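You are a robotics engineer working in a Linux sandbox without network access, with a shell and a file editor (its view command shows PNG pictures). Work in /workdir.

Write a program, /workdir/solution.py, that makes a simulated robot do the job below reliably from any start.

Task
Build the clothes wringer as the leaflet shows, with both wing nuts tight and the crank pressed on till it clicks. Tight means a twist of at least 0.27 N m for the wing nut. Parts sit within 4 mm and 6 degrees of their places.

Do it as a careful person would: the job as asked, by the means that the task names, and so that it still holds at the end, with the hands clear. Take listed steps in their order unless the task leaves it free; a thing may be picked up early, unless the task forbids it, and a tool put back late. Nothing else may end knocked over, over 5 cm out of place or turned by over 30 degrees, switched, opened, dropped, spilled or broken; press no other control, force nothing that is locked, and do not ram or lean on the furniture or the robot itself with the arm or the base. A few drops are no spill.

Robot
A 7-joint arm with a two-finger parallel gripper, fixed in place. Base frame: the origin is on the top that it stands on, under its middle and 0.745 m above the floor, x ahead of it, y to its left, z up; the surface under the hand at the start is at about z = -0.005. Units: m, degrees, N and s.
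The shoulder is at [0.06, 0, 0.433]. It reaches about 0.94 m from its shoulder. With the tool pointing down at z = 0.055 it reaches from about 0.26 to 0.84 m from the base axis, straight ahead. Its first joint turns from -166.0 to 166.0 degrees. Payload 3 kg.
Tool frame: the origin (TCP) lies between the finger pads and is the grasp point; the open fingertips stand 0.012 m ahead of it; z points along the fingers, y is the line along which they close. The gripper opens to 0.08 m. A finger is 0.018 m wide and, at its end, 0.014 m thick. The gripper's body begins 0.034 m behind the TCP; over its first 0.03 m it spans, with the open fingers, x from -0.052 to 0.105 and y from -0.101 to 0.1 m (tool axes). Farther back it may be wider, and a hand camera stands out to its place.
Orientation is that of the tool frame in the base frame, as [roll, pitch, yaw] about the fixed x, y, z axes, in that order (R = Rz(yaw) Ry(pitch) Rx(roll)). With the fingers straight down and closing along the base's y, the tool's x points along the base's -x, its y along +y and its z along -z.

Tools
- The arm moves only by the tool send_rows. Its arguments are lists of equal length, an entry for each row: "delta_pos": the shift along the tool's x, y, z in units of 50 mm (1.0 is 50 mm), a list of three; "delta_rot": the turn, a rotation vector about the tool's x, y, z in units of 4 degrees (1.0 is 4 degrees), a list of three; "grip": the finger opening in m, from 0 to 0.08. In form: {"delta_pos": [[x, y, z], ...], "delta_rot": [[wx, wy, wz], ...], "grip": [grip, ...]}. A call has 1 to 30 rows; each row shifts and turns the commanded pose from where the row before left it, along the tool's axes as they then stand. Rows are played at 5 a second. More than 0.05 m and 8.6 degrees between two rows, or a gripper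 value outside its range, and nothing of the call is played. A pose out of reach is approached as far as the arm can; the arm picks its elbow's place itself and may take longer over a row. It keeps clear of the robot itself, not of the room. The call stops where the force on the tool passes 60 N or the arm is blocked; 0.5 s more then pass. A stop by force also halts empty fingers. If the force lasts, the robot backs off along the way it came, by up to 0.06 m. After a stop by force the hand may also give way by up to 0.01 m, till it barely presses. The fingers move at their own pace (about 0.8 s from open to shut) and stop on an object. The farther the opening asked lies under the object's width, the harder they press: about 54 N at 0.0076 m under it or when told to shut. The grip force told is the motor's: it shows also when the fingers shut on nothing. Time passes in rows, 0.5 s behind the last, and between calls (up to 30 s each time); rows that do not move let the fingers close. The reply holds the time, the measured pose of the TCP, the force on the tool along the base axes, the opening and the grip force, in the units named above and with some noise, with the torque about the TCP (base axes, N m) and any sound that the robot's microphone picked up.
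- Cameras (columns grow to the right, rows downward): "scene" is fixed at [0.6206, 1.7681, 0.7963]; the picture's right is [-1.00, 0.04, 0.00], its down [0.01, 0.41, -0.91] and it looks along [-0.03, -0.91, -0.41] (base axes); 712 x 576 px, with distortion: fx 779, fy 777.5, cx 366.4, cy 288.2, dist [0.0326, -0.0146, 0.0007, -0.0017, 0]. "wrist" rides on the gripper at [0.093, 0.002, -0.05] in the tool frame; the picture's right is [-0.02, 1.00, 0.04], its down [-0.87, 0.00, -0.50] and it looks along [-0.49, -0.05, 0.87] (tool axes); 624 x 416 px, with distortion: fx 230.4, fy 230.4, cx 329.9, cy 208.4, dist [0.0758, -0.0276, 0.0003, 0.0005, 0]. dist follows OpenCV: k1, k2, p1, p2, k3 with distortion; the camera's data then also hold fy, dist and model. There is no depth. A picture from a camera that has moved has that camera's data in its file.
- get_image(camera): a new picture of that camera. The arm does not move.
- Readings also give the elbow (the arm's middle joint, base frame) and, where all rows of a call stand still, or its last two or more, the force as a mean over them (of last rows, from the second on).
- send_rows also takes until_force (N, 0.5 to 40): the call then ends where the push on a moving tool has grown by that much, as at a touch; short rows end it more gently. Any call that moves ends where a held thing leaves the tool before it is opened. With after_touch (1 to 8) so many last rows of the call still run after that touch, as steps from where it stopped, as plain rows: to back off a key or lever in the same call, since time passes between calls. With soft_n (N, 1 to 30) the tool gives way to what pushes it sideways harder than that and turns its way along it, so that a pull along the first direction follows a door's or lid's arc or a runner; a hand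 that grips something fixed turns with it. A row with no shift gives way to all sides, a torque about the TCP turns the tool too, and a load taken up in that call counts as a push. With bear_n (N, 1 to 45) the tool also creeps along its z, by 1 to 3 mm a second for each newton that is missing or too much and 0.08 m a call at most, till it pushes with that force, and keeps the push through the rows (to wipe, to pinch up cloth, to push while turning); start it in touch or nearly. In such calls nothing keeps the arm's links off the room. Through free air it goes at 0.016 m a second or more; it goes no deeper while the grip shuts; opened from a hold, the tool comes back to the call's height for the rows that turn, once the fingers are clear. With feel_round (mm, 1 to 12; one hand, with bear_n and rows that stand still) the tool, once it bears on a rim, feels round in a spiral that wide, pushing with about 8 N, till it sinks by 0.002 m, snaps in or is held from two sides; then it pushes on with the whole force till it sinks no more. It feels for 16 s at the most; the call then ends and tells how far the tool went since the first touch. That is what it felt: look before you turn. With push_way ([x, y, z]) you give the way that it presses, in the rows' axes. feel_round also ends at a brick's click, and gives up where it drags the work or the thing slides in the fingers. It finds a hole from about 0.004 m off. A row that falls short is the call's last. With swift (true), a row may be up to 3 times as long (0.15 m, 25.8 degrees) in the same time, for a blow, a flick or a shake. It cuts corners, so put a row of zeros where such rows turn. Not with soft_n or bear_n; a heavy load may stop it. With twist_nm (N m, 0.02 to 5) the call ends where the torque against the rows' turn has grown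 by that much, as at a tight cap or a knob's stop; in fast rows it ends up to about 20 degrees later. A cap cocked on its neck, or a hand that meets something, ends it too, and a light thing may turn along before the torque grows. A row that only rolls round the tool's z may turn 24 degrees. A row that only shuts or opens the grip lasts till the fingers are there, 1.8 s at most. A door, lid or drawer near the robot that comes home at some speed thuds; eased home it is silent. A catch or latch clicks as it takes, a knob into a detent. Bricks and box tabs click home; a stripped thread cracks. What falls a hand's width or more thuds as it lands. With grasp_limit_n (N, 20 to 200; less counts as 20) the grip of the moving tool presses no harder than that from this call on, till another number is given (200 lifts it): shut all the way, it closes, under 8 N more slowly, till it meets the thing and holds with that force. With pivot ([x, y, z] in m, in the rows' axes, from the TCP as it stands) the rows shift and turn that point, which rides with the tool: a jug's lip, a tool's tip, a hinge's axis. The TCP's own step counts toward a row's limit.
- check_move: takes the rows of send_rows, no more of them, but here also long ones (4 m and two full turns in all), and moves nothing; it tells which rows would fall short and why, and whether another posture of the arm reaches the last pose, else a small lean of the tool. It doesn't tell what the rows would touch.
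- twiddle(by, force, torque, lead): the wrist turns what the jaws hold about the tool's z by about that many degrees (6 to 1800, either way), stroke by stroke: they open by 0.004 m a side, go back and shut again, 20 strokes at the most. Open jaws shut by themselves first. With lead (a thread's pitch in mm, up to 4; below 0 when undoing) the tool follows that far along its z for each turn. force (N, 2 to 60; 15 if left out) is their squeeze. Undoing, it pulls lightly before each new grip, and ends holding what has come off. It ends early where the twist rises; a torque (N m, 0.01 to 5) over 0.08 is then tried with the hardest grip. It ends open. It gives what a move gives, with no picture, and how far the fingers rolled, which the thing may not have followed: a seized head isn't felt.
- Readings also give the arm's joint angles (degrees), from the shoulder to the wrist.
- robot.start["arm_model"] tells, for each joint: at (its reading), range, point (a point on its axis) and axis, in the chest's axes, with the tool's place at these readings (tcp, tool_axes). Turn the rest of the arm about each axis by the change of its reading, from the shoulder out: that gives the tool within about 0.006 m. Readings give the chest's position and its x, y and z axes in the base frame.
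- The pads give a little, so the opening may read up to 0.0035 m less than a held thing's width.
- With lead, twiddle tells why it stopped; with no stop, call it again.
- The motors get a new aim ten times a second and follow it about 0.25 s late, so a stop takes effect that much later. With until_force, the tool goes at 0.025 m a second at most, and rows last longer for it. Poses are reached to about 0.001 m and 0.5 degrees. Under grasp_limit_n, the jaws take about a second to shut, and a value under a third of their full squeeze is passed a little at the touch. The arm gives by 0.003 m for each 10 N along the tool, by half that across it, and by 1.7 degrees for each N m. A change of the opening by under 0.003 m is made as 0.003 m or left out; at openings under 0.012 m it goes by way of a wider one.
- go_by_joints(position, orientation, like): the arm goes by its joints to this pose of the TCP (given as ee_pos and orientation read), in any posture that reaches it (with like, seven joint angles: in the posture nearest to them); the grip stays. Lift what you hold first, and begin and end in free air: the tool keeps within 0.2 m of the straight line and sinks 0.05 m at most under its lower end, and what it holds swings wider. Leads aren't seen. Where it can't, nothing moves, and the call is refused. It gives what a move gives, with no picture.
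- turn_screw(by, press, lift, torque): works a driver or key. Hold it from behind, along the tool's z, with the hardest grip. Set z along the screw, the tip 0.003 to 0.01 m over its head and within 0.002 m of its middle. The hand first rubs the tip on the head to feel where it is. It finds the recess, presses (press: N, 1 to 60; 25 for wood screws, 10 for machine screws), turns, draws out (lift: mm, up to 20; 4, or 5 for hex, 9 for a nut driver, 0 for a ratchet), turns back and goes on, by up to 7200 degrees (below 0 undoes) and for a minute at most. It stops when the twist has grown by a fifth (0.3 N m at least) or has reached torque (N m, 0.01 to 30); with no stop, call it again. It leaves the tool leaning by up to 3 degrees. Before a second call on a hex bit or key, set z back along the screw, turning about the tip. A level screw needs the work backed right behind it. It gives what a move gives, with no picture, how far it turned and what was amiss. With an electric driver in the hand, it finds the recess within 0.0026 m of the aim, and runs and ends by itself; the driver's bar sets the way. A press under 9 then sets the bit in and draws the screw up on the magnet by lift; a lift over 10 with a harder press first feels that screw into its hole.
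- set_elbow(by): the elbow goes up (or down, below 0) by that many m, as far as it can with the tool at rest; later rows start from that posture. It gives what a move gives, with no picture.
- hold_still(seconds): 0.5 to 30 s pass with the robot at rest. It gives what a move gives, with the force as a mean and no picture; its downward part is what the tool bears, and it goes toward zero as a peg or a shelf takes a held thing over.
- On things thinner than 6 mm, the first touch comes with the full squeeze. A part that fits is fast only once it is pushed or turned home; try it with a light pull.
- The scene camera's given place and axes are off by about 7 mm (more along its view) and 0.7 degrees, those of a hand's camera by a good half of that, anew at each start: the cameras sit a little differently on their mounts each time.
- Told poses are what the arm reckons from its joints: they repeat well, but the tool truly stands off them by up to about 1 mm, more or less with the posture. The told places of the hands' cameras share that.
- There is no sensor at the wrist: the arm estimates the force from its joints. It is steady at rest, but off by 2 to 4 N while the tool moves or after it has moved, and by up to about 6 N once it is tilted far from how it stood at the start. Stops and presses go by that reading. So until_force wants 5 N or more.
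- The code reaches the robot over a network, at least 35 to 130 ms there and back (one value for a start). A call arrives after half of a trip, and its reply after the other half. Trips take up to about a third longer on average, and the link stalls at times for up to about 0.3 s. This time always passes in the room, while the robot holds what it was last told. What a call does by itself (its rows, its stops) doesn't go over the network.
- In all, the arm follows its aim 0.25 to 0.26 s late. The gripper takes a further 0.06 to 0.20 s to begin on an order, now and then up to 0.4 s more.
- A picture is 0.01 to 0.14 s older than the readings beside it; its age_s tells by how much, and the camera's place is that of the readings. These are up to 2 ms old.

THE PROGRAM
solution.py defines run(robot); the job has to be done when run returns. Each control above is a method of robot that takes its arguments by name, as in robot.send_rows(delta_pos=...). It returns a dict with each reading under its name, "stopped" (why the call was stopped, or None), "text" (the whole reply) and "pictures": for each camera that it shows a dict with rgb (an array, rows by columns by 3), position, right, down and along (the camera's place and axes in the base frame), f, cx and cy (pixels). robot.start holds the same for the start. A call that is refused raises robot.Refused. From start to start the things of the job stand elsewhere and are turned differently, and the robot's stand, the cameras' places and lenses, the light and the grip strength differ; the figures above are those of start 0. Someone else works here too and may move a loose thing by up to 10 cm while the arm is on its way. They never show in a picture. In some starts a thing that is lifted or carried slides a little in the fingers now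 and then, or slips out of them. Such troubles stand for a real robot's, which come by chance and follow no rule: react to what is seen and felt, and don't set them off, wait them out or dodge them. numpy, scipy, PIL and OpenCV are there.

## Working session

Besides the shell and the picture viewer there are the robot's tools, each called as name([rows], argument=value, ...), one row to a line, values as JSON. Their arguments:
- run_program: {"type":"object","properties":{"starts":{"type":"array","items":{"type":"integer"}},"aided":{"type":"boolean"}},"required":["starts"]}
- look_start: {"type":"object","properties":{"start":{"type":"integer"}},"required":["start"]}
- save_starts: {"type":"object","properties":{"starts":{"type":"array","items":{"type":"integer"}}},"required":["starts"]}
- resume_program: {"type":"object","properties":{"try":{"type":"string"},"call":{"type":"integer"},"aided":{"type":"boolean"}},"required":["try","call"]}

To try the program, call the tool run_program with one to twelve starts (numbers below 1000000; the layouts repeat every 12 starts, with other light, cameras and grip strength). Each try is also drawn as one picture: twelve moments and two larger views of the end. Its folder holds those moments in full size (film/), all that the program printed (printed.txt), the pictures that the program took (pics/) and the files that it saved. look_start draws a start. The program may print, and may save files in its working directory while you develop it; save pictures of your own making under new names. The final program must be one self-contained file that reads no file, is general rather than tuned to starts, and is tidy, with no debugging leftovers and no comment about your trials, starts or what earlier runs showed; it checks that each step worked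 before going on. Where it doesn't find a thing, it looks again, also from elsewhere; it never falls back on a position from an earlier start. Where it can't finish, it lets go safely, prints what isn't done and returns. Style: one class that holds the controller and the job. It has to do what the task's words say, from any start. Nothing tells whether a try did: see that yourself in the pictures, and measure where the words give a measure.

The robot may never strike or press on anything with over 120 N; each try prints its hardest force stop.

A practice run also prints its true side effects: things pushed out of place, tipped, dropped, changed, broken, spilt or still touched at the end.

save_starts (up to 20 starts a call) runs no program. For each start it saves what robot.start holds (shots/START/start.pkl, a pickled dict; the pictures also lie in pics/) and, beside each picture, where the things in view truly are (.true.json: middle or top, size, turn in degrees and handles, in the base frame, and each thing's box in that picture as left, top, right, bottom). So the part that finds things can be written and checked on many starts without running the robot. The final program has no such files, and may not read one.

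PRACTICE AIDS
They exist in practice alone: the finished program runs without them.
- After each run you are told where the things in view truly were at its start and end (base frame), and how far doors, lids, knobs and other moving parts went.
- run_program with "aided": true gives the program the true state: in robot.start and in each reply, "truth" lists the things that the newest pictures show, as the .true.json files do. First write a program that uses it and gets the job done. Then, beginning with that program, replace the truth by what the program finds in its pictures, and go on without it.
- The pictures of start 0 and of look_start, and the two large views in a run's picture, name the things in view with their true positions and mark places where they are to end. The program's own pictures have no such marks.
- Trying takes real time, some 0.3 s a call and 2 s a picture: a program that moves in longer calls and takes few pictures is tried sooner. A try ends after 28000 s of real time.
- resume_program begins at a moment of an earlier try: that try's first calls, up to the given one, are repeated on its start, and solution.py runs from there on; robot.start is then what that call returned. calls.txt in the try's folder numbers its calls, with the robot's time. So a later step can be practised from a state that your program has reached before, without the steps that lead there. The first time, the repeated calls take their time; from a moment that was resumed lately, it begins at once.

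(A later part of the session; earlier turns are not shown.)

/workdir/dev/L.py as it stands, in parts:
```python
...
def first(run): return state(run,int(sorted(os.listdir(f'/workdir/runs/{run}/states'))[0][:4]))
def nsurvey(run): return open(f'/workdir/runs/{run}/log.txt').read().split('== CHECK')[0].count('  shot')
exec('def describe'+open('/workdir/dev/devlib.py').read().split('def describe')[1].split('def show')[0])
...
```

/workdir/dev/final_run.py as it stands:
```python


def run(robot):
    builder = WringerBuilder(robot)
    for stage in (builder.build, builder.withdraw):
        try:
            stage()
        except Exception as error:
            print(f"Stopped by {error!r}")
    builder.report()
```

run_program(starts=[84,85,86,87,88,89,90,91,92,93,94,95], aided=true)

```text
start 84: the program ran to its end; ended at 1588 s after 675 calls; force stops 0; side effects: none; picture: runs/047_start84/film.png
truly, at the start (base frame, m): drip pan middle [0.707, 0.144, 0.015], turned 120.0 degrees; drive roller middle [0.678, -0.04, 0.027], turned -55.0 degrees; top roller middle [0.73, -0.097, 0.027], turned -55.0 degrees; top bar middle [0.867, -0.185, 0.017], turned 44.0 degrees; feed shelf middle [0.58, 0.323, 0.016], turned -60.0 degrees; bearing fork middle [0.291, 0.291, 0.035], turned -57.0 degrees; pressure block middle [0.291, 0.193, 0.007], turned 56.0 degrees; coil spring middle [0.249, 0.446, 0.005], turned 77.0 degrees; cloth guide middle [0.535, 0.442, 0.016], turned 93.0 degrees; steel washer middle [0.375, 0.459, 0.014], turned -73.0 degrees; bearing fork middle [0.237, 0.334, 0.035], turned -123.0 degrees; pressure block middle [0.353, 0.33, 0.017], turned 44.0 degrees; coil spring middle [0.303, 0.425, 0.015], turned -110.0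 degrees; cloth guide middle [0.415, 0.338, 0.016], turned 105.0 degrees; steel washer middle [0.439, 0.496, 0.014], turned -51.0 degrees; wringer crank middle [0.538, 0.262, 0.014], turned -54.0 degrees
truly, at the end (base frame, m): drip pan middle [0.708, 0.144, 0.015], turned 120.0 degrees; drive roller middle [0.678, -0.04, 0.027], turned -55.0 degrees; top roller middle [0.73, -0.097, 0.027], turned -55.0 degrees; top bar middle [0.864, -0.213, 0.015], turned 43.0 degrees; feed shelf middle [0.58, 0.323, 0.016], turned -60.0 degrees; bearing fork middle [0.291, 0.291, 0.035], turned -57.0 degrees; pressure block middle [0.291, 0.193, 0.007], turned 56.0 degrees; coil spring middle [0.249, 0.446, 0.005], turned 77.0 degrees; cloth guide middle [0.535, 0.442, 0.016], turned 93.0 degrees; steel washer middle [0.375, 0.459, 0.014], turned -73.0 degrees; bearing fork middle [0.237, 0.334, 0.035], turned -123.0 degrees; pressure block middle [0.479, 0.353, 0.017], turned 149.0 degrees; coil spring middle [0.303, 0.425, 0.015], turned -110.0 degrees; cloth guide middle [0.415, 0.338, 0.016], turned 105.0 degrees; steel washer middle [0.439, 0.496, 0.014], turned -51.0 degrees; wringer crank middle [0.398, 0.386, 0.032], turned 119.0 degrees

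start 85: the program ran to its end; ended at 1264 s after 624 calls; force stops 0; side effects: none; picture: runs/047_start85/film.png
truly, at the start (base frame, m): drip pan middle [0.791, 0.096, 0.017], turned 123.0 degrees; drive roller middle [0.809, -0.142, 0.029], turned -49.0 degrees; top roller middle [0.753, -0.093, 0.029], turned -49.0 degrees; top bar middle [0.884, -0.198, 0.028], turned -148.0 degrees; feed shelf middle [0.609, 0.25, 0.019], turned -68.0 degrees; bearing fork middle [0.351, 0.233, 0.036], turned -90.0 degrees; pressure block middle [0.437, 0.164, 0.019], turned 44.0 degrees; coil spring middle [0.346, 0.379, 0.008], turned 106.0 degrees; cloth guide middle [0.483, 0.279, 0.018], turned 167.0 degrees; steel washer middle [0.41, 0.352, 0.016], turned 131.0 degrees; bearing fork middle [0.57, 0.385, 0.027], turned 77.0 degrees; pressure block middle [0.46, 0.231, 0.019], turned 0.0 degrees; coil spring middle [0.326, 0.418, 0.008], turned 64.0 degrees; cloth guide middle [0.632, 0.323, 0.007], turned 120.0 degrees; steel washer middle [0.461, 0.401, 0.016], turned -35.0 degrees; wringer crank middle [0.566, 0.184, 0.016], turned 18.0 degrees
truly, at the end (base frame, m): drip pan middle [0.791, 0.096, 0.017], turned 123.0 degrees; drive roller middle [0.809, -0.142, 0.029], turned -49.0 degrees; top roller middle [0.753, -0.093, 0.029], turned -49.0 degrees; top bar middle [0.884, -0.198, 0.028], turned -148.0 degrees; feed shelf middle [0.603, 0.252, 0.019], turned -48.0 degrees; bearing fork middle [0.351, 0.233, 0.036], turned -90.0 degrees; pressure block middle [0.437, 0.164, 0.019], turned 44.0 degrees; coil spring middle [0.525, 0.346, 0.017], turned -23.0 degrees; cloth guide middle [0.483, 0.28, 0.018], turned 167.0 degrees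; steel washer middle [0.41, 0.352, 0.016], turned 131.0 degrees; bearing fork middle [0.57, 0.385, 0.027], turned 77.0 degrees; pressure block middle [0.5, 0.376, 0.019], turned -60.0 degrees; coil spring middle [0.326, 0.418, 0.008], turned 64.0 degrees; cloth guide middle [0.632, 0.323, 0.007], turned 120.0 degrees; steel washer middle [0.461, 0.402, 0.016], turned -35.0 degrees; wringer crank middle [0.436, 0.243, 0.016], turned 121.0 degrees

start 86: the program ran to its end; ended at 1943 s after 933 calls; force stops 0; side effects: none; picture: runs/047_start86/film.png
truly, at the start (base frame, m): drip pan middle [0.697, 0.042, 0.012], turned -57.0 degrees; drive roller middle [0.723, -0.203, 0.024], turned -57.0 degrees; top roller middle [0.673, -0.144, 0.024], turned -57.0 degrees; top bar middle [0.781, -0.35, 0.012], turned 33.0 degrees; feed shelf middle [0.583, 0.218, 0.013], turned -57.0 degrees; bearing fork middle [0.453, 0.283, 0.032], turned 17.0 degrees; pressure block middle [0.392, 0.218, 0.014], turned 90.0 degrees; coil spring middle [0.342, 0.334, 0.012], turned -67.0 degrees; cloth guide middle [0.44, 0.184, 0.013], turned -38.0 degrees; steel washer middle [0.383, 0.368, 0.01], turned -39.0 degrees; bearing fork middle [0.209, 0.21, 0.003], turned 73.0 degrees; pressure block middle [0.308, 0.199, 0.014], turned 63.0 degrees; coil spring middle [0.283, 0.316, 0.012], turned -168.0 degrees; cloth guide middle [0.531, 0.359, 0.013], turned -2.0 degrees; steel washer middle [0.45, 0.413, 0.01], turned 147.0 degrees; wringer crank middle [0.632, 0.27, 0.006], turned 117.0 degrees
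truly, at the end (base frame, m): drip pan middle [0.658, 0.101, 0.016], turned -132.0 degrees; drive roller middle [0.723, -0.203, 0.024], turned -57.0 degrees; top roller middle [0.673, -0.144, 0.024], turned -57.0 degrees; top bar middle [0.771, -0.348, 0.015], turned -62.0 degrees; feed shelf middle [0.594, 0.2, 0.016], turned -57.0 degrees; bearing fork middle [0.453, 0.283, 0.032], turned 17.0 degrees; pressure block middle [0.392, 0.218, 0.014], turned 91.0 degrees; coil spring middle [0.342, 0.334, 0.012], turned -67.0 degrees; cloth guide middle [0.473, 0.343, 0.011], turned 84.0 degrees; steel washer middle [0.383, 0.368, 0.01], turned -39.0 degrees; bearing fork middle [0.209, 0.21, 0.003], turned 73.0 degrees; pressure block middle [0.725, 0.005, 0.014], turned 59.0 degrees; coil spring middle [0.283, 0.316, 0.012], turned -168.0 degrees; cloth guide middle [0.531, 0.359, 0.013], turned -2.0 degrees; steel washer middle [0.376, 0.286, 0.003], turned 144.0 degrees; wringer crank middle [0.499, 0.329, 0.027], turned 33.0 degrees

start 87: the program ran to its end; ended at 1325 s after 659 calls; force stops 0; side effects: none; picture: runs/047_start87/film.png
truly, at the start (base frame, m): drip pan middle [0.624, 0.22, 0.011], turned -44.0 degrees; drive roller middle [0.71, -0.005, 0.024], turned 137.0 degrees; top roller middle [0.647, 0.04, 0.024], turned 137.0 degrees; top bar middle [0.868, -0.046, 0.015], turned -124.0 degrees; feed shelf middle [0.469, 0.383, 0.013], turned -32.0 degrees; bearing fork middle [0.328, 0.325, 0.031], turned 83.0 degrees; pressure block middle [0.227, 0.255, 0.013], turned 176.0 degrees; coil spring middle [0.179, 0.47, 0.001], turned -172.0 degrees; cloth guide middle [0.151, 0.297, 0.012], turned -6.0 degrees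; steel washer middle [0.24, 0.461, 0.01], turned -51.0 degrees; bearing fork middle [0.303, 0.265, 0.031], turned -58.0 degrees; pressure block middle [0.368, 0.376, 0.013], turned 48.0 degrees; coil spring middle [0.131, 0.454, 0.001], turned 1.0 degrees; cloth guide middle [0.166, 0.341, 0.012], turned 123.0 degrees; steel washer middle [0.296, 0.52, 0.01], turned -59.0 degrees; wringer crank middle [0.464, 0.293, 0.01], turned 54.0 degrees
truly, at the end (base frame, m): drip pan middle [0.619, 0.236, 0.011], turned -62.0 degrees; drive roller middle [0.708, -0.003, 0.024], turned 137.0 degrees; top roller middle [0.647, 0.04, 0.024], turned 137.0 degrees; top bar middle [0.801, -0.03, 0.036], turned 138.0 degrees; feed shelf middle [0.454, 0.382, 0.013], turned 137.0 degrees; bearing fork middle [0.328, 0.325, 0.031], turned 83.0 degrees; pressure block middle [0.227, 0.255, 0.013], turned 176.0 degrees; coil spring middle [0.179, 0.47, 0.001], turned -172.0 degrees; cloth guide middle [0.151, 0.297, 0.012], turned -6.0 degrees; steel washer middle [0.24, 0.461, 0.01], turned -51.0 degrees; bearing fork middle [0.303, 0.265, 0.031], turned -58.0 degrees; pressure block middle [0.367, 0.378, 0.013], turned 53.0 degrees; coil spring middle [0.361, 0.472, 0.011], turned -111.0 degrees; cloth guide middle [0.255, 0.343, 0.01], turned 179.0 degrees; steel washer middle [0.331, 0.499, 0.002], turned 136.0 degrees; wringer crank middle [0.456, 0.31, 0.01], turned 54.0 degrees

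start 88: the program ran to its end; ended at 1293 s after 629 calls; force stops 0; side effects: none; picture: runs/047_start88/film.png
truly, at the start (base frame, m): drip pan middle [0.624, 0.358, 0.011], turned -34.0 degrees; drive roller middle [0.744, 0.156, 0.024], turned -35.0 degrees; top roller middle [0.673, 0.193, 0.024], turned -35.0 degrees; top bar middle [0.866, 0.081, 0.017], turned 63.0 degrees; feed shelf middle [0.424, 0.504, 0.013], turned 148.0 degrees; bearing fork middle [0.19, 0.342, 0.032], turned -45.0 degrees; pressure block middle [0.314, 0.453, 0.013], turned 85.0 degrees; coil spring middle [0.126, 0.531, 0.001], turned 87.0 degrees; cloth guide middle [0.328, 0.509, 0.012], turned 125.0 degrees; steel washer middle [0.203, 0.573, 0.01], turned 146.0 degrees; bearing fork middle [0.201, 0.417, 0.032], turned 38.0 degrees; pressure block middle [0.374, 0.608, 0.013], turned -74.0 degrees; coil spring middle [0.174, 0.527, 0.011], turned -114.0 degrees; cloth guide middle [0.241, 0.392, 0.012], turned 71.0 degrees; steel washer middle [0.249, 0.641, 0.01], turned 143.0 degrees; wringer crank middle [0.388, 0.459, 0.034], turned 145.0 degrees
truly, at the end (base frame, m): drip pan middle [0.559, 0.389, 0.017], turned -35.0 degrees; drive roller middle [0.744, 0.156, 0.024], turned -35.0 degrees; top roller middle [0.673, 0.193, 0.024], turned -35.0 degrees; top bar middle [0.866, 0.081, 0.017], turned 63.0 degrees; feed shelf middle [0.528, 0.451, 0.005], turned -120.0 degrees; bearing fork middle [0.19, 0.342, 0.032], turned -45.0 degrees; pressure block middle [0.314, 0.451, 0.013], turned 84.0 degrees; coil spring middle [0.126, 0.531, 0.001], turned 87.0 degrees; cloth guide middle [0.235, 0.504, 0.01], turned 150.0 degrees;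 steel washer middle [0.203, 0.573, 0.01], turned 146.0 degrees; bearing fork middle [0.201, 0.417, 0.032], turned 38.0 degrees; pressure block middle [0.311, 0.577, 0.013], turned -61.0 degrees; coil spring middle [0.174, 0.527, 0.011], turned -114.0 degrees; cloth guide middle [0.241, 0.392, 0.012], turned 71.0 degrees; steel washer middle [0.278, 0.601, 0.002], turned 163.0 degrees; wringer crank middle [0.321, 0.519, 0.031], turned -119.0 degrees

start 89: the program ran to its end; ended at 1378 s after 698 calls; force stops 0; side effects: none; picture: runs/047_start89/film.png
truly, at the start (base frame, m): drip pan middle [0.746, 0.126, 0.016], turned -56.0 degrees; drive roller middle [0.788, -0.121, 0.028], turned -52.0 degrees; top roller middle [0.734, -0.067, 0.028], turned 128.0 degrees; top bar middle [0.805, -0.209, 0.027], turned 47.0 degrees; feed shelf middle [0.618, 0.288, 0.017], turned 144.0 degrees; bearing fork middle [0.497, 0.283, 0.035], turned 16.0 degrees; pressure block middle [0.405, 0.2, 0.018], turned 76.0 degrees; coil spring middle [0.305, 0.45, 0.007], turned 22.0 degrees; cloth guide middle [0.498, 0.374, 0.017], turned 35.0 degrees; steel washer middle [0.418, 0.404, 0.015], turned 113.0 degrees; bearing fork middle [0.417, 0.319, 0.035], turned -66.0 degrees; pressure block middle [0.576, 0.386, 0.018], turned 170.0 degrees; coil spring middle [0.333, 0.408, 0.007], turned -94.0 degrees; cloth guide middle [0.332, 0.23, 0.017], turned 146.0 degrees; steel washer middle [0.474, 0.453, 0.015], turned -47.0 degrees; wringer crank middle [0.595, 0.225, 0.015], turned 151.0 degrees
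truly, at the end (base frame, m): drip pan middle [0.746, 0.126, 0.016], turned -56.0 degrees; drive roller middle [0.788, -0.122, 0.028], turned -52.0 degrees; top roller middle [0.734, -0.067, 0.028], turned 128.0 degrees; top bar middle [0.805, -0.209, 0.027], turned 47.0 degrees; feed shelf middle [0.587, 0.277, 0.019], turned -140.0 degrees; bearing fork middle [0.429, 0.262, 0.035], turned -61.0 degrees; pressure block middle [0.419, 0.134, 0.018], turned 68.0 degrees; coil spring middle [0.502, 0.422, 0.016], turned 107.0 degrees; cloth guide middle [0.493, 0.382, 0.017], turned 55.0 degrees; steel washer middle [0.418, 0.404, 0.015], turned 113.0 degrees; bearing fork middle [0.417, 0.319, 0.035], turned -66.0 degrees; pressure block middle [0.571, 0.285, 0.027], turned 91.0 degrees; coil spring middle [0.333, 0.408, 0.007], turned -94.0 degrees; cloth guide middle [0.332, 0.23, 0.017], turned 146.0 degrees; steel washer middle [0.474, 0.453, 0.015], turned -47.0 degrees; wringer crank middle [0.593, 0.224, 0.015], turned 155.0 degrees

start 90: the program ran to its end; ended at 1507 s after 752 calls; force stops 0; side effects: none; picture: runs/047_start90/film.png
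truly, at the start (base frame, m): drip pan middle [0.614, 0.277, 0.019], turned -30.0 degrees; drive roller middle [0.741, 0.07, 0.032], turned -33.0 degrees; top roller middle [0.671, 0.105, 0.032], turned -33.0 degrees; top bar middle [0.821, -0.039, 0.029], turned -105.0 degrees; feed shelf middle [0.421, 0.393, 0.021], turned -32.0 degrees; bearing fork middle [0.272, 0.286, 0.039], turned 98.0 degrees; pressure block middle [0.331, 0.556, 0.016], turned -180.0 degrees; coil spring middle [0.127, 0.451, 0.009], turned 1.0 degrees; cloth guide middle [0.205, 0.344, 0.02], turned 125.0 degrees; steel washer middle [0.203, 0.466, 0.018], turned -11.0 degrees; bearing fork middle [0.3, 0.332, 0.039], turned 71.0 degrees; pressure block middle [0.204, 0.238, 0.021], turned -110.0 degrees; coil spring middle [0.067, 0.343, 0.009], turned 157.0 degrees; cloth guide middle [0.29, 0.478, 0.02], turned 31.0 degrees; steel washer middle [0.241, 0.529, 0.018], turned 147.0 degrees; wringer crank middle [0.181, 0.547, 0.013], turned -174.0 degrees
truly, at the end (base frame, m): drip pan middle [0.585, 0.294, 0.019], turned -50.0 degrees; drive roller middle [0.741, 0.07, 0.032], turned -33.0 degrees; top roller middle [0.671, 0.105, 0.032], turned -33.0 degrees; top bar middle [0.821, -0.039, 0.029], turned -105.0 degrees; feed shelf middle [0.418, 0.396, 0.021], turned -32.0 degrees; bearing fork middle [0.272, 0.286, 0.039], turned 98.0 degrees; pressure block middle [0.331, 0.557, 0.016], turned -180.0 degrees; coil spring middle [0.127, 0.451, 0.009], turned 1.0 degrees; cloth guide middle [0.231, 0.399, 0.018], turned 150.0 degrees; steel washer middle [0.203, 0.466, 0.018], turned -11.0 degrees; bearing fork middle [0.3, 0.332, 0.039], turned 71.0 degrees; pressure block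 middle [0.352, 0.444, 0.038], turned 138.0 degrees; coil spring middle [0.067, 0.343, 0.009], turned 157.0 degrees; cloth guide middle [0.29, 0.478, 0.02], turned 31.0 degrees; steel washer middle [0.241, 0.529, 0.018], turned 147.0 degrees; wringer crank middle [0.187, 0.33, 0.018], turned -60.0 degrees

start 91: the program ran to its end; ended at 1562 s after 728 calls; force stops 0; side effects: none; picture: runs/047_start91/film.png
truly, at the start (base frame, m): drip pan middle [0.501, -0.464, 0.017], turned -94.0 degrees; drive roller middle [0.365, -0.639, 0.029], turned 81.0 degrees; top roller middle [0.368, -0.564, 0.029], turned 81.0 degrees; top bar middle [0.279, -0.807, 0.018], turned 40.0 degrees; feed shelf middle [0.526, -0.255, 0.019], turned -98.0 degrees; bearing fork middle [0.232, -0.084, 0.01], turned -28.0 degrees; pressure block middle [0.438, -0.126, 0.019], turned 131.0 degrees; coil spring middle [0.399, 0.035, 0.008], turned -90.0 degrees; cloth guide middle [0.295, -0.139, 0.018], turned 64.0 degrees; steel washer middle [0.491, -0.02, 0.016], turned -113.0 degrees; bearing fork middle [0.33, -0.135, 0.037], turned 111.0 degrees; pressure block middle [0.43, -0.051, 0.019], turned -6.0 degrees; coil spring middle [0.479, 0.057, 0.008], turned -19.0 degrees; cloth guide middle [0.373, 0.013, 0.018], turned -91.0 degrees; steel washer middle [0.562, -0.031, 0.016], turned 75.0 degrees; wringer crank middle [0.604, -0.245, 0.012], turned 79.0 degrees
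truly, at the end (base frame, m): drip pan middle [0.468, -0.415, 0.024], turned -18.0 degrees; drive roller middle [0.365, -0.639, 0.029], turned 81.0 degrees; top roller middle [0.368, -0.564, 0.029], turned 81.0 degrees; top bar middle [0.28, -0.809, 0.018], turned 40.0 degrees; feed shelf middle [0.541, -0.27, 0.019], turned -110.0 degrees; bearing fork middle [0.232, -0.084, 0.01], turned -28.0 degrees; pressure block middle [0.441, -0.128, 0.019], turned 60.0 degrees; coil spring middle [0.516, -0.16, 0.017], turned 7.0 degrees; cloth guide middle [0.295, -0.139, 0.018], turned 64.0 degrees; steel washer middle [0.491, -0.02, 0.016], turned -113.0 degrees; bearing fork middle [0.33, -0.135, 0.037], turned 111.0 degrees; pressure block middle [0.43, -0.051, 0.019], turned -6.0 degrees; coil spring middle [0.479, 0.057, 0.008], turned -19.0 degrees; cloth guide middle [0.568, -0.071, 0.018], turned 97.0 degrees; steel washer middle [0.562, -0.031, 0.016], turned 75.0 degrees; wringer crank middle [0.604, -0.245, 0.012], turned 79.0 degrees

start 92: the program ran to its end; ended at 1365 s after 697 calls; force stops 0; side effects: none; picture: runs/047_start92/film.png
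truly, at the start (base frame, m): drip pan middle [0.71, 0.178, 0.014], turned 134.0 degrees; drive roller middle [0.755, -0.067, 0.026], turned 130.0 degrees; top roller middle [0.699, -0.015, 0.026], turned 130.0 degrees; top bar middle [0.901, -0.091, 0.022], turned 25.0 degrees; feed shelf middle [0.587, 0.323, 0.015], turned 129.0 degrees; bearing fork middle [0.284, 0.328, 0.033], turned -8.0 degrees; pressure block middle [0.322, 0.22, 0.015], turned -176.0 degrees; coil spring middle [0.327, 0.418, 0.014], turned -29.0 degrees; cloth guide middle [0.567, 0.42, 0.005], turned 69.0 degrees; steel washer middle [0.364, 0.445, 0.012], turned 130.0 degrees; bearing fork middle [0.383, 0.259, 0.033], turned 106.0 degrees; pressure block middle [0.444, 0.339, 0.015], turned 156.0 degrees; coil spring middle [0.266, 0.469, 0.004], turned 166.0 degrees; cloth guide middle [0.432, 0.444, 0.015], turned -35.0 degrees; steel washer middle [0.417, 0.493, 0.012], turned -40.0 degrees; wringer crank middle [0.506, 0.298, 0.035], turned 130.0 degrees
truly, at the end (base frame, m): drip pan middle [0.668, 0.204, 0.014], turned -167.0 degrees; drive roller middle [0.754, -0.066, 0.026], turned 131.0 degrees; top roller middle [0.698, -0.013, 0.026], turned 130.0 degrees; top bar middle [0.841, -0.031, 0.05], turned -10.0 degrees; feed shelf middle [0.587, 0.324, 0.015], turned 131.0 degrees; bearing fork middle [0.284, 0.328, 0.033], turned -8.0 degrees; pressure block middle [0.376, 0.376, 0.015], turned 150.0 degrees; coil spring middle [0.327, 0.418, 0.014], turned -29.0 degrees; cloth guide middle [0.567, 0.42, 0.005], turned 69.0 degrees; steel washer middle [0.504, 0.406, 0.005], turned 153.0 degrees; bearing fork middle [0.383, 0.259, 0.033], turned 106.0 degrees; pressure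 block middle [0.455, 0.328, 0.015], turned 119.0 degrees; coil spring middle [0.266, 0.469, 0.004], turned 166.0 degrees; cloth guide middle [0.432, 0.444, 0.015], turned -35.0 degrees; steel washer middle [0.417, 0.494, 0.012], turned -40.0 degrees; wringer crank middle [0.357, 0.308, 0.033], turned 60.0 degrees

start 93: the program ran to its end; ended at 1375 s after 661 calls; force stops 0; side effects: none; picture: runs/047_start93/film.png
truly, at the start (base frame, m): drip pan middle [0.636, 0.405, 0.02], turned -33.0 degrees; drive roller middle [0.759, 0.176, 0.033], turned -33.0 degrees; top roller middle [0.686, 0.211, 0.033], turned 147.0 degrees; top bar middle [0.877, 0.069, 0.024], turned -69.0 degrees; feed shelf middle [0.445, 0.499, 0.022], turned -36.0 degrees; bearing fork middle [0.279, 0.471, 0.04], turned 154.0 degrees; pressure block middle [0.335, 0.427, 0.022], turned -93.0 degrees; coil spring middle [0.15, 0.484, 0.02], turned 63.0 degrees; cloth guide middle [0.355, 0.655, 0.011], turned 150.0 degrees; steel washer middle [0.214, 0.558, 0.019], turned -37.0 degrees; bearing fork middle [0.121, 0.403, 0.04], turned -83.0 degrees; pressure block middle [0.227, 0.365, 0.022], turned -29.0 degrees; coil spring middle [0.162, 0.513, 0.02], turned -41.0 degrees; cloth guide middle [0.293, 0.365, 0.021], turned -175.0 degrees; steel washer middle [0.248, 0.624, 0.019], turned 169.0 degrees; wringer crank middle [0.397, 0.459, 0.042], turned 147.0 degrees
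truly, at the end (base frame, m): drip pan middle [0.636, 0.405, 0.02], turned -33.0 degrees; drive roller middle [0.758, 0.176, 0.033], turned -33.0 degrees; top roller middle [0.686, 0.211, 0.033], turned 147.0 degrees; top bar middle [0.877, 0.068, 0.024], turned -69.0 degrees; feed shelf middle [0.453, 0.505, 0.022], turned -32.0 degrees; bearing fork middle [0.241, 0.472, 0.031], turned 156.0 degrees; pressure block middle [0.329, 0.514, 0.022], turned 0.0 degrees; coil spring middle [0.345, 0.577, 0.02], turned -37.0 degrees; cloth guide middle [0.355, 0.655, 0.011], turned 150.0 degrees; steel washer middle [0.255, 0.593, 0.011], turned 62.0 degrees; bearing fork middle [0.121, 0.403, 0.04], turned -83.0 degrees; pressure block middle [0.227, 0.366, 0.022], turned -29.0 degrees; coil spring middle [0.162, 0.513, 0.02], turned -41.0 degrees; cloth guide middle [0.184, 0.439, 0.021], turned 175.0 degrees; steel washer middle [0.248, 0.624, 0.019], turned 169.0 degrees; wringer crank middle [0.248, 0.541, 0.04], turned 151.0 degrees

start 94: the program ran to its end; ended at 1417 s after 697 calls; force stops 0; side effects: none; picture: runs/047_start94/film.png
truly, at the start (base frame, m): drip pan middle [0.685, 0.152, 0.014], turned -45.0 degrees; drive roller middle [0.748, -0.07, 0.026], turned -47.0 degrees; top roller middle [0.69, -0.021, 0.026], turned -47.0 degrees; top bar middle [0.834, -0.2, 0.019], turned 167.0 degrees; feed shelf middle [0.54, 0.324, 0.015], turned -47.0 degrees; bearing fork middle [0.465, 0.44, 0.033], turned 76.0 degrees; pressure block middle [0.37, 0.404, 0.015], turned -70.0 degrees; coil spring middle [0.148, 0.377, 0.004], turned 17.0 degrees; cloth guide middle [0.423, 0.387, 0.014], turned 53.0 degrees; steel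 washer middle [0.324, 0.424, 0.012], turned -56.0 degrees; bearing fork middle [0.211, 0.285, 0.033], turned -50.0 degrees; pressure block middle [0.316, 0.301, 0.015], turned -151.0 degrees; coil spring middle [0.243, 0.468, 0.004], turned -148.0 degrees; cloth guide middle [0.402, 0.321, 0.014], turned 97.0 degrees; steel washer middle [0.38, 0.473, 0.012], turned 153.0 degrees; wringer crank middle [0.487, 0.253, 0.012], turned 60.0 degrees
truly, at the end (base frame, m): drip pan middle [0.606, 0.186, 0.014], turned 140.0 degrees; drive roller middle [0.748, -0.07, 0.026], turned -47.0 degrees; top roller middle [0.69, -0.021, 0.026], turned -47.0 degrees; top bar middle [0.805, -0.179, 0.033], turned 133.0 degrees; feed shelf middle [0.541, 0.252, 0.028], turned -67.0 degrees; bearing fork middle [0.466, 0.44, 0.033], turned 76.0 degrees; pressure block middle [0.36, 0.369, 0.015], turned 150.0 degrees; coil spring middle [0.148, 0.377, 0.004], turned 17.0 degrees; cloth guide middle [0.423, 0.387, 0.014], turned 53.0 degrees; steel washer middle [0.324, 0.424, 0.012], turned -56.0 degrees; bearing fork middle [0.211, 0.285, 0.033], turned -50.0 degrees; pressure block middle [0.316, 0.301, 0.015], turned -151.0 degrees; coil spring middle [0.243, 0.468, 0.004], turned -148.0 degrees; cloth guide middle [0.4, 0.326, 0.013], turned -60.0 degrees; steel washer middle [0.472, 0.366, 0.005], turned 110.0 degrees; wringer crank middle [0.487, 0.253, 0.012], turned 60.0 degrees

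start 95: the program ran to its end; ended at 1470 s after 730 calls; force stops 0; side effects: none; picture: runs/047_start95/film.png
truly, at the start (base frame, m): drip pan middle [0.691, 0.351, 0.017], turned -18.0 degrees; drive roller middle [0.796, 0.12, 0.029], turned -35.0 degrees; top roller middle [0.728, 0.155, 0.029], turned -35.0 degrees; top bar middle [0.887, 0.004, 0.022], turned -134.0 degrees; feed shelf middle [0.504, 0.447, 0.019], turned -40.0 degrees; bearing fork middle [0.322, 0.477, 0.037], turned 162.0 degrees; pressure block middle [0.201, 0.309, 0.013], turned -90.0 degrees; coil spring middle [0.223, 0.502, 0.008], turned 11.0 degrees; cloth guide middle [0.337, 0.313, 0.018], turned 137.0 degrees; steel washer middle [0.285, 0.513, 0.016], turned 156.0 degrees; bearing fork middle [0.358, 0.402, 0.037], turned -73.0 degrees; pressure block middle [0.45, 0.576, 0.01], turned -88.0 degrees; coil spring middle [0.187, 0.523, 0.008], turned -81.0 degrees; cloth guide middle [0.388, 0.449, 0.018], turned 70.0 degrees; steel washer middle [0.324, 0.578, 0.016], turned 151.0 degrees; wringer crank middle [0.555, 0.484, 0.014], turned -27.0 degrees
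truly, at the end (base frame, m): drip pan middle [0.691, 0.351, 0.017], turned -18.0 degrees; drive roller middle [0.796, 0.12, 0.029], turned -35.0 degrees; top roller middle [0.728, 0.155, 0.029], turned -35.0 degrees; top bar middle [0.887, 0.004, 0.021], turned -133.0 degrees; feed shelf middle [0.504, 0.447, 0.019], turned -40.0 degrees; bearing fork middle [0.322, 0.477, 0.037], turned 162.0 degrees; pressure block middle [0.2, 0.306, 0.01], turned -90.0 degrees; coil spring middle [0.223, 0.502, 0.008], turned 11.0 degrees; cloth guide middle [0.253, 0.343, 0.018], turned 28.0 degrees; steel washer middle [0.285, 0.513, 0.016], turned 156.0 degrees; bearing fork middle [0.358, 0.402, 0.037], turned -73.0 degrees; pressure block middle [0.45, 0.576, 0.01], turned -88.0 degrees; coil spring middle [0.187, 0.523, 0.008], turned -81.0 degrees; cloth guide middle [0.384, 0.446, 0.018], turned 76.0 degrees; steel washer middle [0.324, 0.578, 0.016], turned 151.0 degrees; wringer crank middle [0.304, 0.335, 0.016], turned 29.0 degrees
```

```bash
cd /workdir && grep -E "^READY|^FAILED|INJECT" runs/047_start*/log.txt | cut -c1-170 | sed 's#runs/047_##; s#/log.txt##' | head -150
```

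```text
start84:READY nut 42
start84:INJECT [234, -128, 65]
start84:READY nut 20
start84:INJECT [229, -129, 87]
start84:READY nut 20
start84:INJECT [209, -128, 86]
start84:READY nut 20
start84:READY crank 42
start84:INJECT [285, -89, 90]
start84:READY crank 75
start84:INJECT [261, -191, 65]
start84:READY crank 39
start84:FAILED bar
start84:READY block 194
start84:INJECT [292, -173, 107]
start84:READY block 20
start84:INJECT [240, -174, 59]
start84:READY block 48
start85:READY nut 51
start85:INJECT [278, -137, 90]
start85:READY nut 20
start85:INJECT [255, -136, 58]
start85:READY nut 70
start85:INJECT [255, -14, 117]
start85:READY nut 20
start85:READY block 9
start85:INJECT [184, -94, 116]
start85:READY block 21
start85:INJECT [151, -144, 109]
start85:READY block 40
start85:FAILED cap crank
start85:READY shelf 9
start85:INJECT [140, -162, 118]
start85:READY shelf 20
start85:INJECT [93, -133, 89]
start85:READY shelf 20
start85:READY spring 9
start85:INJECT [430, -64, 104]
start85:READY spring 50
start85:INJECT [207, -74, 146]
start85:READY spring 34
start86:READY nut 47
start86:INJECT [273, -162, 91]
start86:READY nut 20
start86:INJECT [245, -160, 125]
start86:READY nut 55
start86:INJECT [345, -122, 109]
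start86:READY nut 37
start86:READY shelf 9
start86:INJECT [123, -167, 102]
start86:READY shelf 20
start86:INJECT [89, -138, 130]
start86:READY shelf 21
start86:READY bar 50
start86:INJECT [-422, -10, 71]
start86:READY bar 22
start86:INJECT [-379, -34, 108]
start86:READY bar 20
start86:READY guide 9
start86:INJECT [198, -43, 98]
start86:READY guide 20
start86:INJECT [167, -74, 115]
start86:READY guide 21
start86:READY washer 17
start86:INJECT [368, -171, 68]
start86:READY washer 21
start86:INJECT [335, -173, 124]
start86:READY washer 23
start86:READY pan 10
start86:INJECT [-15, -165, 132]
start86:READY pan 20
start86:INJECT [56, -171, 94]
start86:READY pan 20
start86:READY block 9
start86:INJECT [223, -1, 110]
start86:READY block 35
start86:INJECT [-25, -168, 89]
start86:READY block 20
start86:READY crank 66
start86:INJECT [307, 8, 98]
start86:READY crank 123
start86:INJECT [276, -186, 140]
start86:FAILED cap crank
start87:READY nut 49
start87:INJECT [281, -176, 88]
start87:READY nut 20
start87:INJECT [289, -174, 89]
start87:READY nut 67
start87:INJECT [247, -168, 116]
start87:READY nut 40
start87:READY shelf 13
start87:INJECT [130, -167, 118]
start87:READY shelf 21
start87:INJECT [96, -131, 142]
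start87:READY shelf 50
start87:READY bar 28
start87:INJECT [-380, -83, 118]
start87:READY bar 20
start87:INJECT [-343, -109, 143]
start87:READY bar 46
start87:READY guide 11
start87:READY guide 20
start87:INJECT [312, -16, 66]
start87:READY guide 21
start87:READY washer 17
start87:INJECT [376, -174, 104]
start87:READY washer 22
start87:INJECT [358, -166, 128]
start87:READY washer 22
start87:READY spring 9
start87:INJECT [406, -34, 94]
start87:READY spring 34
start87:INJECT [301, -184, 121]
start87:READY spring 34
start87:READY pan 9
start87:INJECT [-71, -175, 109]
start87:READY pan 20
start87:INJECT [-19, -191, 125]
start87:READY pan 20
start88:READY nut 27
start88:INJECT [259, -130, 63]
start88:READY nut 88
start88:INJECT [257, -130, 65]
start88:READY nut 68
start88:INJECT [312, -127, 102]
start88:READY nut 20
start88:READY guide 9
start88:INJECT [271, -101, 118]
start88:READY guide 21
start88:INJECT [229, -132, 116]
start88:READY guide 21
start88:READY pan 10
start88:INJECT [-48, -161, 107]
start88:READY pan 21
start88:INJECT [-20, -151, 78]
start88:READY pan 20
start88:READY crank 23
start88:INJECT [240, -147, 67]
start88:READY crank 36
start88:INJECT [331, -26, 131]
start88:READY crank 36
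start88:READY washer 10
start88:INJECT [348, -178, 85]
start88:READY washer 21
start88:INJECT [284, -172, 94]
start88:READY washer 22
start88:READY block 9
start88:INJECT [250, -224, 122]
start88:READY block 63
start88:INJECT [350, 28, 124]
```

```bash
cd /workdir && cat dev/ov.sh dev/lg.sh; cat mk.sh final.sh; wc -l src/*; grep -n "def run_toss" -A70 -r dev/*.py src/* | head -120
```

```text
#!/bin/bash
# ov.sh RUNNUMBER : one line of events per start
for d in $(ls -d /workdir/runs/$1_start* | sort -V); do echo -n "${d##*_start}: "; grep -E "CHECK|LOST|ASKEW|SHORT|INJECT|SLID|DROP|FAILED|MOVED|NOT SEATED|REPLAN|NO PLAN|NO WAY|missing \['|EXAMINE|TIGHT F|PINCH|Error|crack|Refused" $d/log.txt | sed 's/== CHECK \([0-9]*\) call \([0-9]*\) real \([0-9]*\).*/[\1@\2]/; s/^plan \([a-z]*\).*PINCH/pinch-\1/; s/ASKEW \([a-z]*\).*/ASKEW-\1/; s/SHORT.*/SHORT/; s/DROPPED \([a-z]*\).*/DROP-\1/; s/REPLAN \(.\)[a-z]* \(.\)[a-z]* \(.\).*/R\1\2\3/; s/TAKE FAILED/TF/' | tr '\n' ' ' | python -c "
import sys,re
t=sys.stdin.read()
print(re.sub(r'\[\d+@\d+\] (?=\[\d)','',t)[:${2:-700}])"; done
#!/bin/bash
# lg.sh RUN [from-pattern] [n] [w]
awk -v p="${2:-.}" '$0~p{f=1} f' /workdir/runs/$1/log.txt | grep -v "  play\|^travel\|review\|^follow\|^snug" | sed 's/^  shot \([0-9]*\).*/s\1/; s/np.float64//g; s/array//g' | cut -c1-${4:-200} | tr '\n' '|' | sed 's/|\([a-zA-Z=][a-zA-Z=]\)/\n\1/g' | head -${3:-50}
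#!/bin/bash
# mk.sh [run file] [resume state]
cd /workdir; cat src/*.py dev/devlib.py dev/${1:-run_main}.py > solution.py; [ -n "$2" ] && ls /workdir/runs/$2/states/$(printf %04d $3).pkl > dev/resume.txt; python -c "import ast;ast.parse(open('solution.py').read())"
#!/bin/bash
cd /workdir; cat src/*.py dev/final_run.py | grep -v '# DEV$' > solution.py; python -c "import ast;ast.parse(open('solution.py').read())"; grep -n "log(\"\|DEV\|show(" solution.py; wc -l solution.py; awk 'length>130' solution.py | wc -l
   191 src/a_geom.py
   128 src/b_shapes.py
   193 src/b_tkinds.py
   235 src/c_vision.py
   109 src/d_find.py
   156 src/e_arm.py
   304 src/f_see.py
   305 src/g_plan.py
   449 src/h_act.py
  2070 total
```

```bash
cd /workdir && for k in $(seq 84 95); do echo -n "$k: "; grep -E "^READY|^FAILED" runs/047_start$k/log.txt | sed 's/READY //' | tr '\n' ',' ; echo; done; cat dev/run_toss.py; cat dev/devlib.py
```

```text
84: nut 42,nut 20,nut 20,nut 20,crank 42,crank 75,crank 39,FAILED bar,block 194,block 20,block 48,
85: nut 51,nut 20,nut 70,nut 20,block 9,block 21,block 40,FAILED cap crank,shelf 9,shelf 20,shelf 20,spring 9,spring 50,spring 34,
86: nut 47,nut 20,nut 55,nut 37,shelf 9,shelf 20,shelf 21,bar 50,bar 22,bar 20,guide 9,guide 20,guide 21,washer 17,washer 21,washer 23,pan 10,pan 20,pan 20,block 9,block 35,block 20,crank 66,crank 123,FAILED cap crank,
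87: nut 49,nut 20,nut 67,nut 40,shelf 13,shelf 21,shelf 50,bar 28,bar 20,bar 46,guide 11,guide 20,guide 21,washer 17,washer 22,washer 22,spring 9,spring 34,spring 34,pan 9,pan 20,pan 20,
88: nut 27,nut 88,nut 68,nut 20,guide 9,guide 21,guide 21,pan 10,pan 21,pan 20,crank 23,crank 36,crank 36,washer 10,washer 21,washer 22,block 9,block 63,block 36,
89: nut 9,nut 36,nut 38,nut 75,spring 9,spring 35,spring 56,shelf 17,shelf 20,FAILED cap shelf,block 9,block 55,FAILED cap block,
90: nut 25,nut 20,FAILED cap nut,guide 23,guide 36,guide 21,pan 10,pan 25,pan 21,block 27,FAILED cap block,FAILED cap crank,
91: nut 64,nut 91,nut 20,nut 61,guide 10,guide 21,guide 36,block 9,block 20,block 20,FAILED bar,pan 9,pan 21,pan 20,shelf 9,shelf 20,shelf 20,spring 9,spring 49,spring 49,
92: nut 30,nut 36,nut 78,nut 68,block 31,block 20,block 20,washer 9,washer 20,washer 22,pan 9,pan 20,pan 20,bar 9,bar 20,bar 20,FAILED cap crank,
93: nut 26,nut 20,nut 36,nut 62,block 9,block 21,block 21,shelf 10,shelf 20,shelf 37,guide 10,guide 33,guide 21,spring 10,spring 67,spring 48,crank 23,crank 37,crank 85,
94: nut 129,FAILED cap nut,pan 9,pan 20,pan 20,block 9,block 20,block 20,bar 9,bar 21,bar 20,guide 9,guide 20,guide 36,shelf 9,shelf 21,shelf 20,washer 9,washer 22,washer 53,
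95: nut 48,nut 75,FAILED cap nut,crank 41,FAILED cap crank,guide 185,FAILED guide,
class Next(Exception): pass
_deliver = WringerBuilder.deliver
def deliver(self, goal, firm):
    if not goal.seat: return _deliver(self, goal, firm)
    rng = _RNG[0]; log('READY', self.held.kind.name, self.robot.calls - self.since); self.since = self.robot.calls; _LAST[:] = self.robot.calls, 150
    if self.tosses == 0:
        part = self.held; plan = self.plan_aside(part); got = plan and _deliver(self, plan.goal, firm)
        if got: self.let_go(); part.T = got.rest
        elif self.held: self.set_down()
        raise Next
    self.tosses -= 1
    for _ in range(60):
        way = unit((self.spot(100, -140, 0)[:3, 3] - self.tool[:3, 3]) * [1, 1, 0]) * rng.uniform(0, .09)
        T = shift(way + EZ * rng.uniform(.02, .1)) @ about(self.tool[:3, 3], turn(EZ, rng.uniform(-60, 60))) @ self.tool @ turn(EY, rng.uniform(-1, 1) * (20 if self.held.kind.large else 45))
        if self.strain(T) < 5 and self.room(T) >= FREE_AIR: self.travel(T); break
    if self.held:
        log('INJECT', self.where().astype(int).tolist())
        self.note(self.robot.send_rows(delta_pos=[[0, 0, 0]] * 6, delta_rot=[[0, 0, 0]] * 6, grip=[min(.08, self.opening + .008)] * 3 + [0] * 3)); self.reply = {**self.reply, 'stopped': 'left the tool'}
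        self.grip_holds()
        if self.held: self.set_down()
WringerBuilder.deliver = deliver
WringerBuilder.make_way = lambda self, seat: None
def run(robot):
    b, label = restore(robot)
    try:
        b.survey(); checkpoint(b, 0); rng = _RNG[0]
        log('missing', [p.kind.name for p in b.parts if p.T is None])
        for n in [12] + list(rng.permutation(_KINDS)):
            if b.robot.calls > 620: break
            checkpoint(b, n); b.tosses, b.since = 3 if n == 12 else 2, b.robot.calls
            kind = b.steps[n].kind; twins = b.loose(kind)
            b.shunned = []
            if len(twins) > 1: twins[int(rng.integers(2))].seat = True
            try: b.fit(b.steps[n]); log('FAILED', kind.name)
            except Next: pass
            except RuntimeError: log('FAILED cap', kind.name); b.held and b.set_down()
        checkpoint(b, 18)
        b.withdraw()
    except Exception:
        log(traceback.format_exc()); print(traceback.format_exc()[-500:])
_KINDS = [0, 5, 7, 9, 10, 14, 15, 17]


import pickle, time, os, json, traceback, glob
np.set_printoptions(precision=1, suppress=True, linewidth=250)
_T0 = time.time()
_N = [0]
_LAST = [10**9, 0]
_TILES = []
_B = [None]
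_INJECT = [0]
_RNG = [None]
_NM = {'drip pan': 'pan', 'top bar': 'bar', 'feed shelf': 'shelf', 'bearing fork': 'fork', 'pressure block': 'block', 'cloth guide': 'guide', 'coil spring': 'spring', 'steel washer': 'washer', 'wringer crank': 'crank'}
def log(*a):
    with open('log.txt', 'a') as f: print(*[round(float(x), 4) if isinstance(x, (float, np.floating)) else x for x in a], file=f)
def keep_shot(picture, b):
    os.makedirs('shots', exist_ok=True); _N[0] += 1
    p = dict(picture); p['rgb'] = cv2.imencode('.png', p['rgb'])[1]
    pickle.dump(dict(pic=p, tool=b.tool, opening=b.opening, q=b.joints, lens=b.lens, mount=b.mount, frame=b.frame, site=b.site, scale=b.scale, truth=b.robot.truth,
                     parts=[(q.kind.name, q.T, bool(q.seat)) for q in b.parts], held=b.held and b.held.kind.name, hold=b.hold), open(f'shots/{_N[0]:03d}.pkl', 'wb'))
    log('  shot', _N[0], 'call', b.robot.calls, 'real', round(time.time() - _T0), 'cpu', round(time.process_time()), 'sim', b.reply['time'])
    return _N[0]
def true_error(b, kind, T):
    """estimate minus truth, frame axes"""
    c = apply(T, kind.solid.middle)
    found = [(norm(c - t['centre']), t) for t in b.robot.truth or [] if _NM.get(t['name'], t['name']) == kind.name]
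    if not found: return ''
    t = min(found, key=lambda f: f[0])[1]
    return f"TRUE{(c - t['centre']) @ b.frame[:3, :3] / MM} tilt {t.get('tilt')}"
def describe(b, q):
    def d(T): return f"l{angle(T[:3, 2], -EZ):.0f} h{(b.lean_and_heading(T)[1] - np.degrees(np.arctan2(b.frame[1, 0], b.frame[0, 0]))) % 360:.0f}"
    return f"moves {getattr(q, 'moves', 1)} cost {q.cost:.1f} at {apply(inverse(b.frame), q.T[:3, 3]) / MM} up {q.T[2, :3]} {d(q.T @ q.grasp.G)} > {d(q.goal.T @ q.grasp.H)} drop {q.goal.drop / MM:.0f} w{q.grasp.width / MM:.0f} G{q.grasp.G[:3, 3] / MM} {'' if q.grasp.firm else 'PINCH'}"
def show(b, views, kind, T, size=240):
    for v in views:
        c = apply(T, kind.solid.middle); uv = project(v, c); r = min(230, (kind.solid.radius * 1.1 + .014) * v.f / max(.02, (c - v.T[:3, 3]) @ v.T[:3, 2])); z = size / (2 * r)
        uv = np.clip(uv, 0, [624, 416]); M = np.array([[-z, 0, size / 2 + uv[0] * z], [0, -z, size / 2 + uv[1] * z]])
        im = (255 * (cv2.warpAffine(v.rgb, M, (size, size), flags=cv2.INTER_CUBIC) / 255.) ** .8).astype(np.uint8)
        for p in outline(kind.solid, T, v, [b.stand])[1] @ M[:, :2].T + M[:, 2]: cv2.circle(im, tuple((p * 16).astype(int)), 8, (255, 0, 255), -1, cv2.LINE_AA, 4)
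        cv2.putText(im, f'{v.id}', (2, 12), 0, .45, (255, 255, 0), 1); os.makedirs('tiles', exist_ok=True); _TILES.append(0)
        cv2.imwrite(f'tiles/{len(_TILES):03d}_{v.id:03d}.png', im[..., ::-1])
WringerBuilder.where = lambda self: (apply(inverse(self.frame), self.tool[:3, 3]) / MM).round(1) if getattr(self, 'frame', None) is not None else self.tool[:3, 3]
class Counted:
    def __init__(self, robot): self.inner, self.calls, self.truth, self.start, self.Refused = robot, 0, None, robot.start, robot.Refused
    def __getattr__(self, name):
        def call(**k):
            if self.calls - _LAST[0] > _LAST[1]: _LAST[0] = 10**9; raise RuntimeError('step cap')
            b = _B[0]; drop = False
            if _INJECT[0] and name == 'send_rows' and b and b.held and set(k) == {'delta_pos', 'delta_rot', 'grip'} and np.abs(k['delta_pos']).max() > 0.3:
                if not hasattr(b.held, 'fate'): b.held.fate = _RNG[0].uniform(0.04, 0.4) if _RNG[0].random() < _INJECT[0] else 1e9
                way = np.cumsum(np.linalg.norm(k['delta_pos'], axis=1) * 0.05)
                if way[-1] > b.held.fate:
                    n = int(np.argmax(way > b.held.fate)) + 1; drop = True; b.held.fate = 1e9
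                    k = {a: list(v[:n]) for a, v in k.items()}; k['grip'][-1] = min(0.08, b.opening + 0.012)
                else: b.held.fate -= way[-1]
            self.calls += 1; r = getattr(self.inner, name)(**k)
            if drop:
                self.calls += 1; r = dict(self.inner.send_rows(delta_pos=[[0, 0, 0]] * 4, delta_rot=[[0, 0, 0]] * 4, grip=k['grip'][-1:] * 2 + [0, 0])); r['stopped'] = 'left the tool'
                log('INJECT', (apply(inverse(b.frame), r['ee_pos']) / MM).astype(int).tolist())
            if r.get('truth'): self.truth = r['truth']['things'] if isinstance(r['truth'], dict) else r['truth']
            extra = [l for l in r['text'].split('\n') if 'sound' in l.lower() or 'hear' in l.lower()]
            if extra: log('SOUND', self.calls, extra)
            return r
        return call
def checkpoint(b, label):
    _B[0] = b; _RNG[0] = _RNG[0] or np.random.default_rng(int(abs(b.site[0, 3]) * 1e6))
    os.makedirs('states', exist_ok=True); r, b.robot = b.robot, None; _LAST[:] = r.calls, 330 if label in (12, 13) and not _INJECT[0] else 200
    keep = {k: b.__dict__.pop(k) for k in ('survey',) if k in b.__dict__}
    pickle.dump((b.__dict__, r.calls, label), open(f'states/{r.calls:04d}.pkl', 'wb')); b.robot = r; b.__dict__.update(keep)
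    log('== CHECK', label, 'call', r.calls, 'real', round(time.time() - _T0), 'cpu', round(time.process_time()), 'sim', b.reply['time'])
def restore(robot):
    """The builder, fresh or as it was at the resumed moment."""
    robot = Counted(robot)
    if robot.start.get('time', 1) == 0: return WringerBuilder(robot), None
    state, robot.calls, label = pickle.load(open(open('/workdir/dev/resume.txt').read().strip(), 'rb'))
    b = WringerBuilder.__new__(WringerBuilder); b.__dict__.update(state); b.robot = robot; F = b.frame; b.set_scene(b.site); b.frame = F; b.fixed[2] = b.stand = (b.stand[0], F)
    for p in b.parts + b.steps: p.kind = b.kinds[p.kind.name]
    for p in b.parts: p.felt = p.confirmed = False
    b.body = solid([b.palm.pieces[0] / MM], step=50)
    log('resumed', label, robot.calls, robot.start.get('ee_pos'), b.tool[:3, 3].tolist())
    return b, label
```

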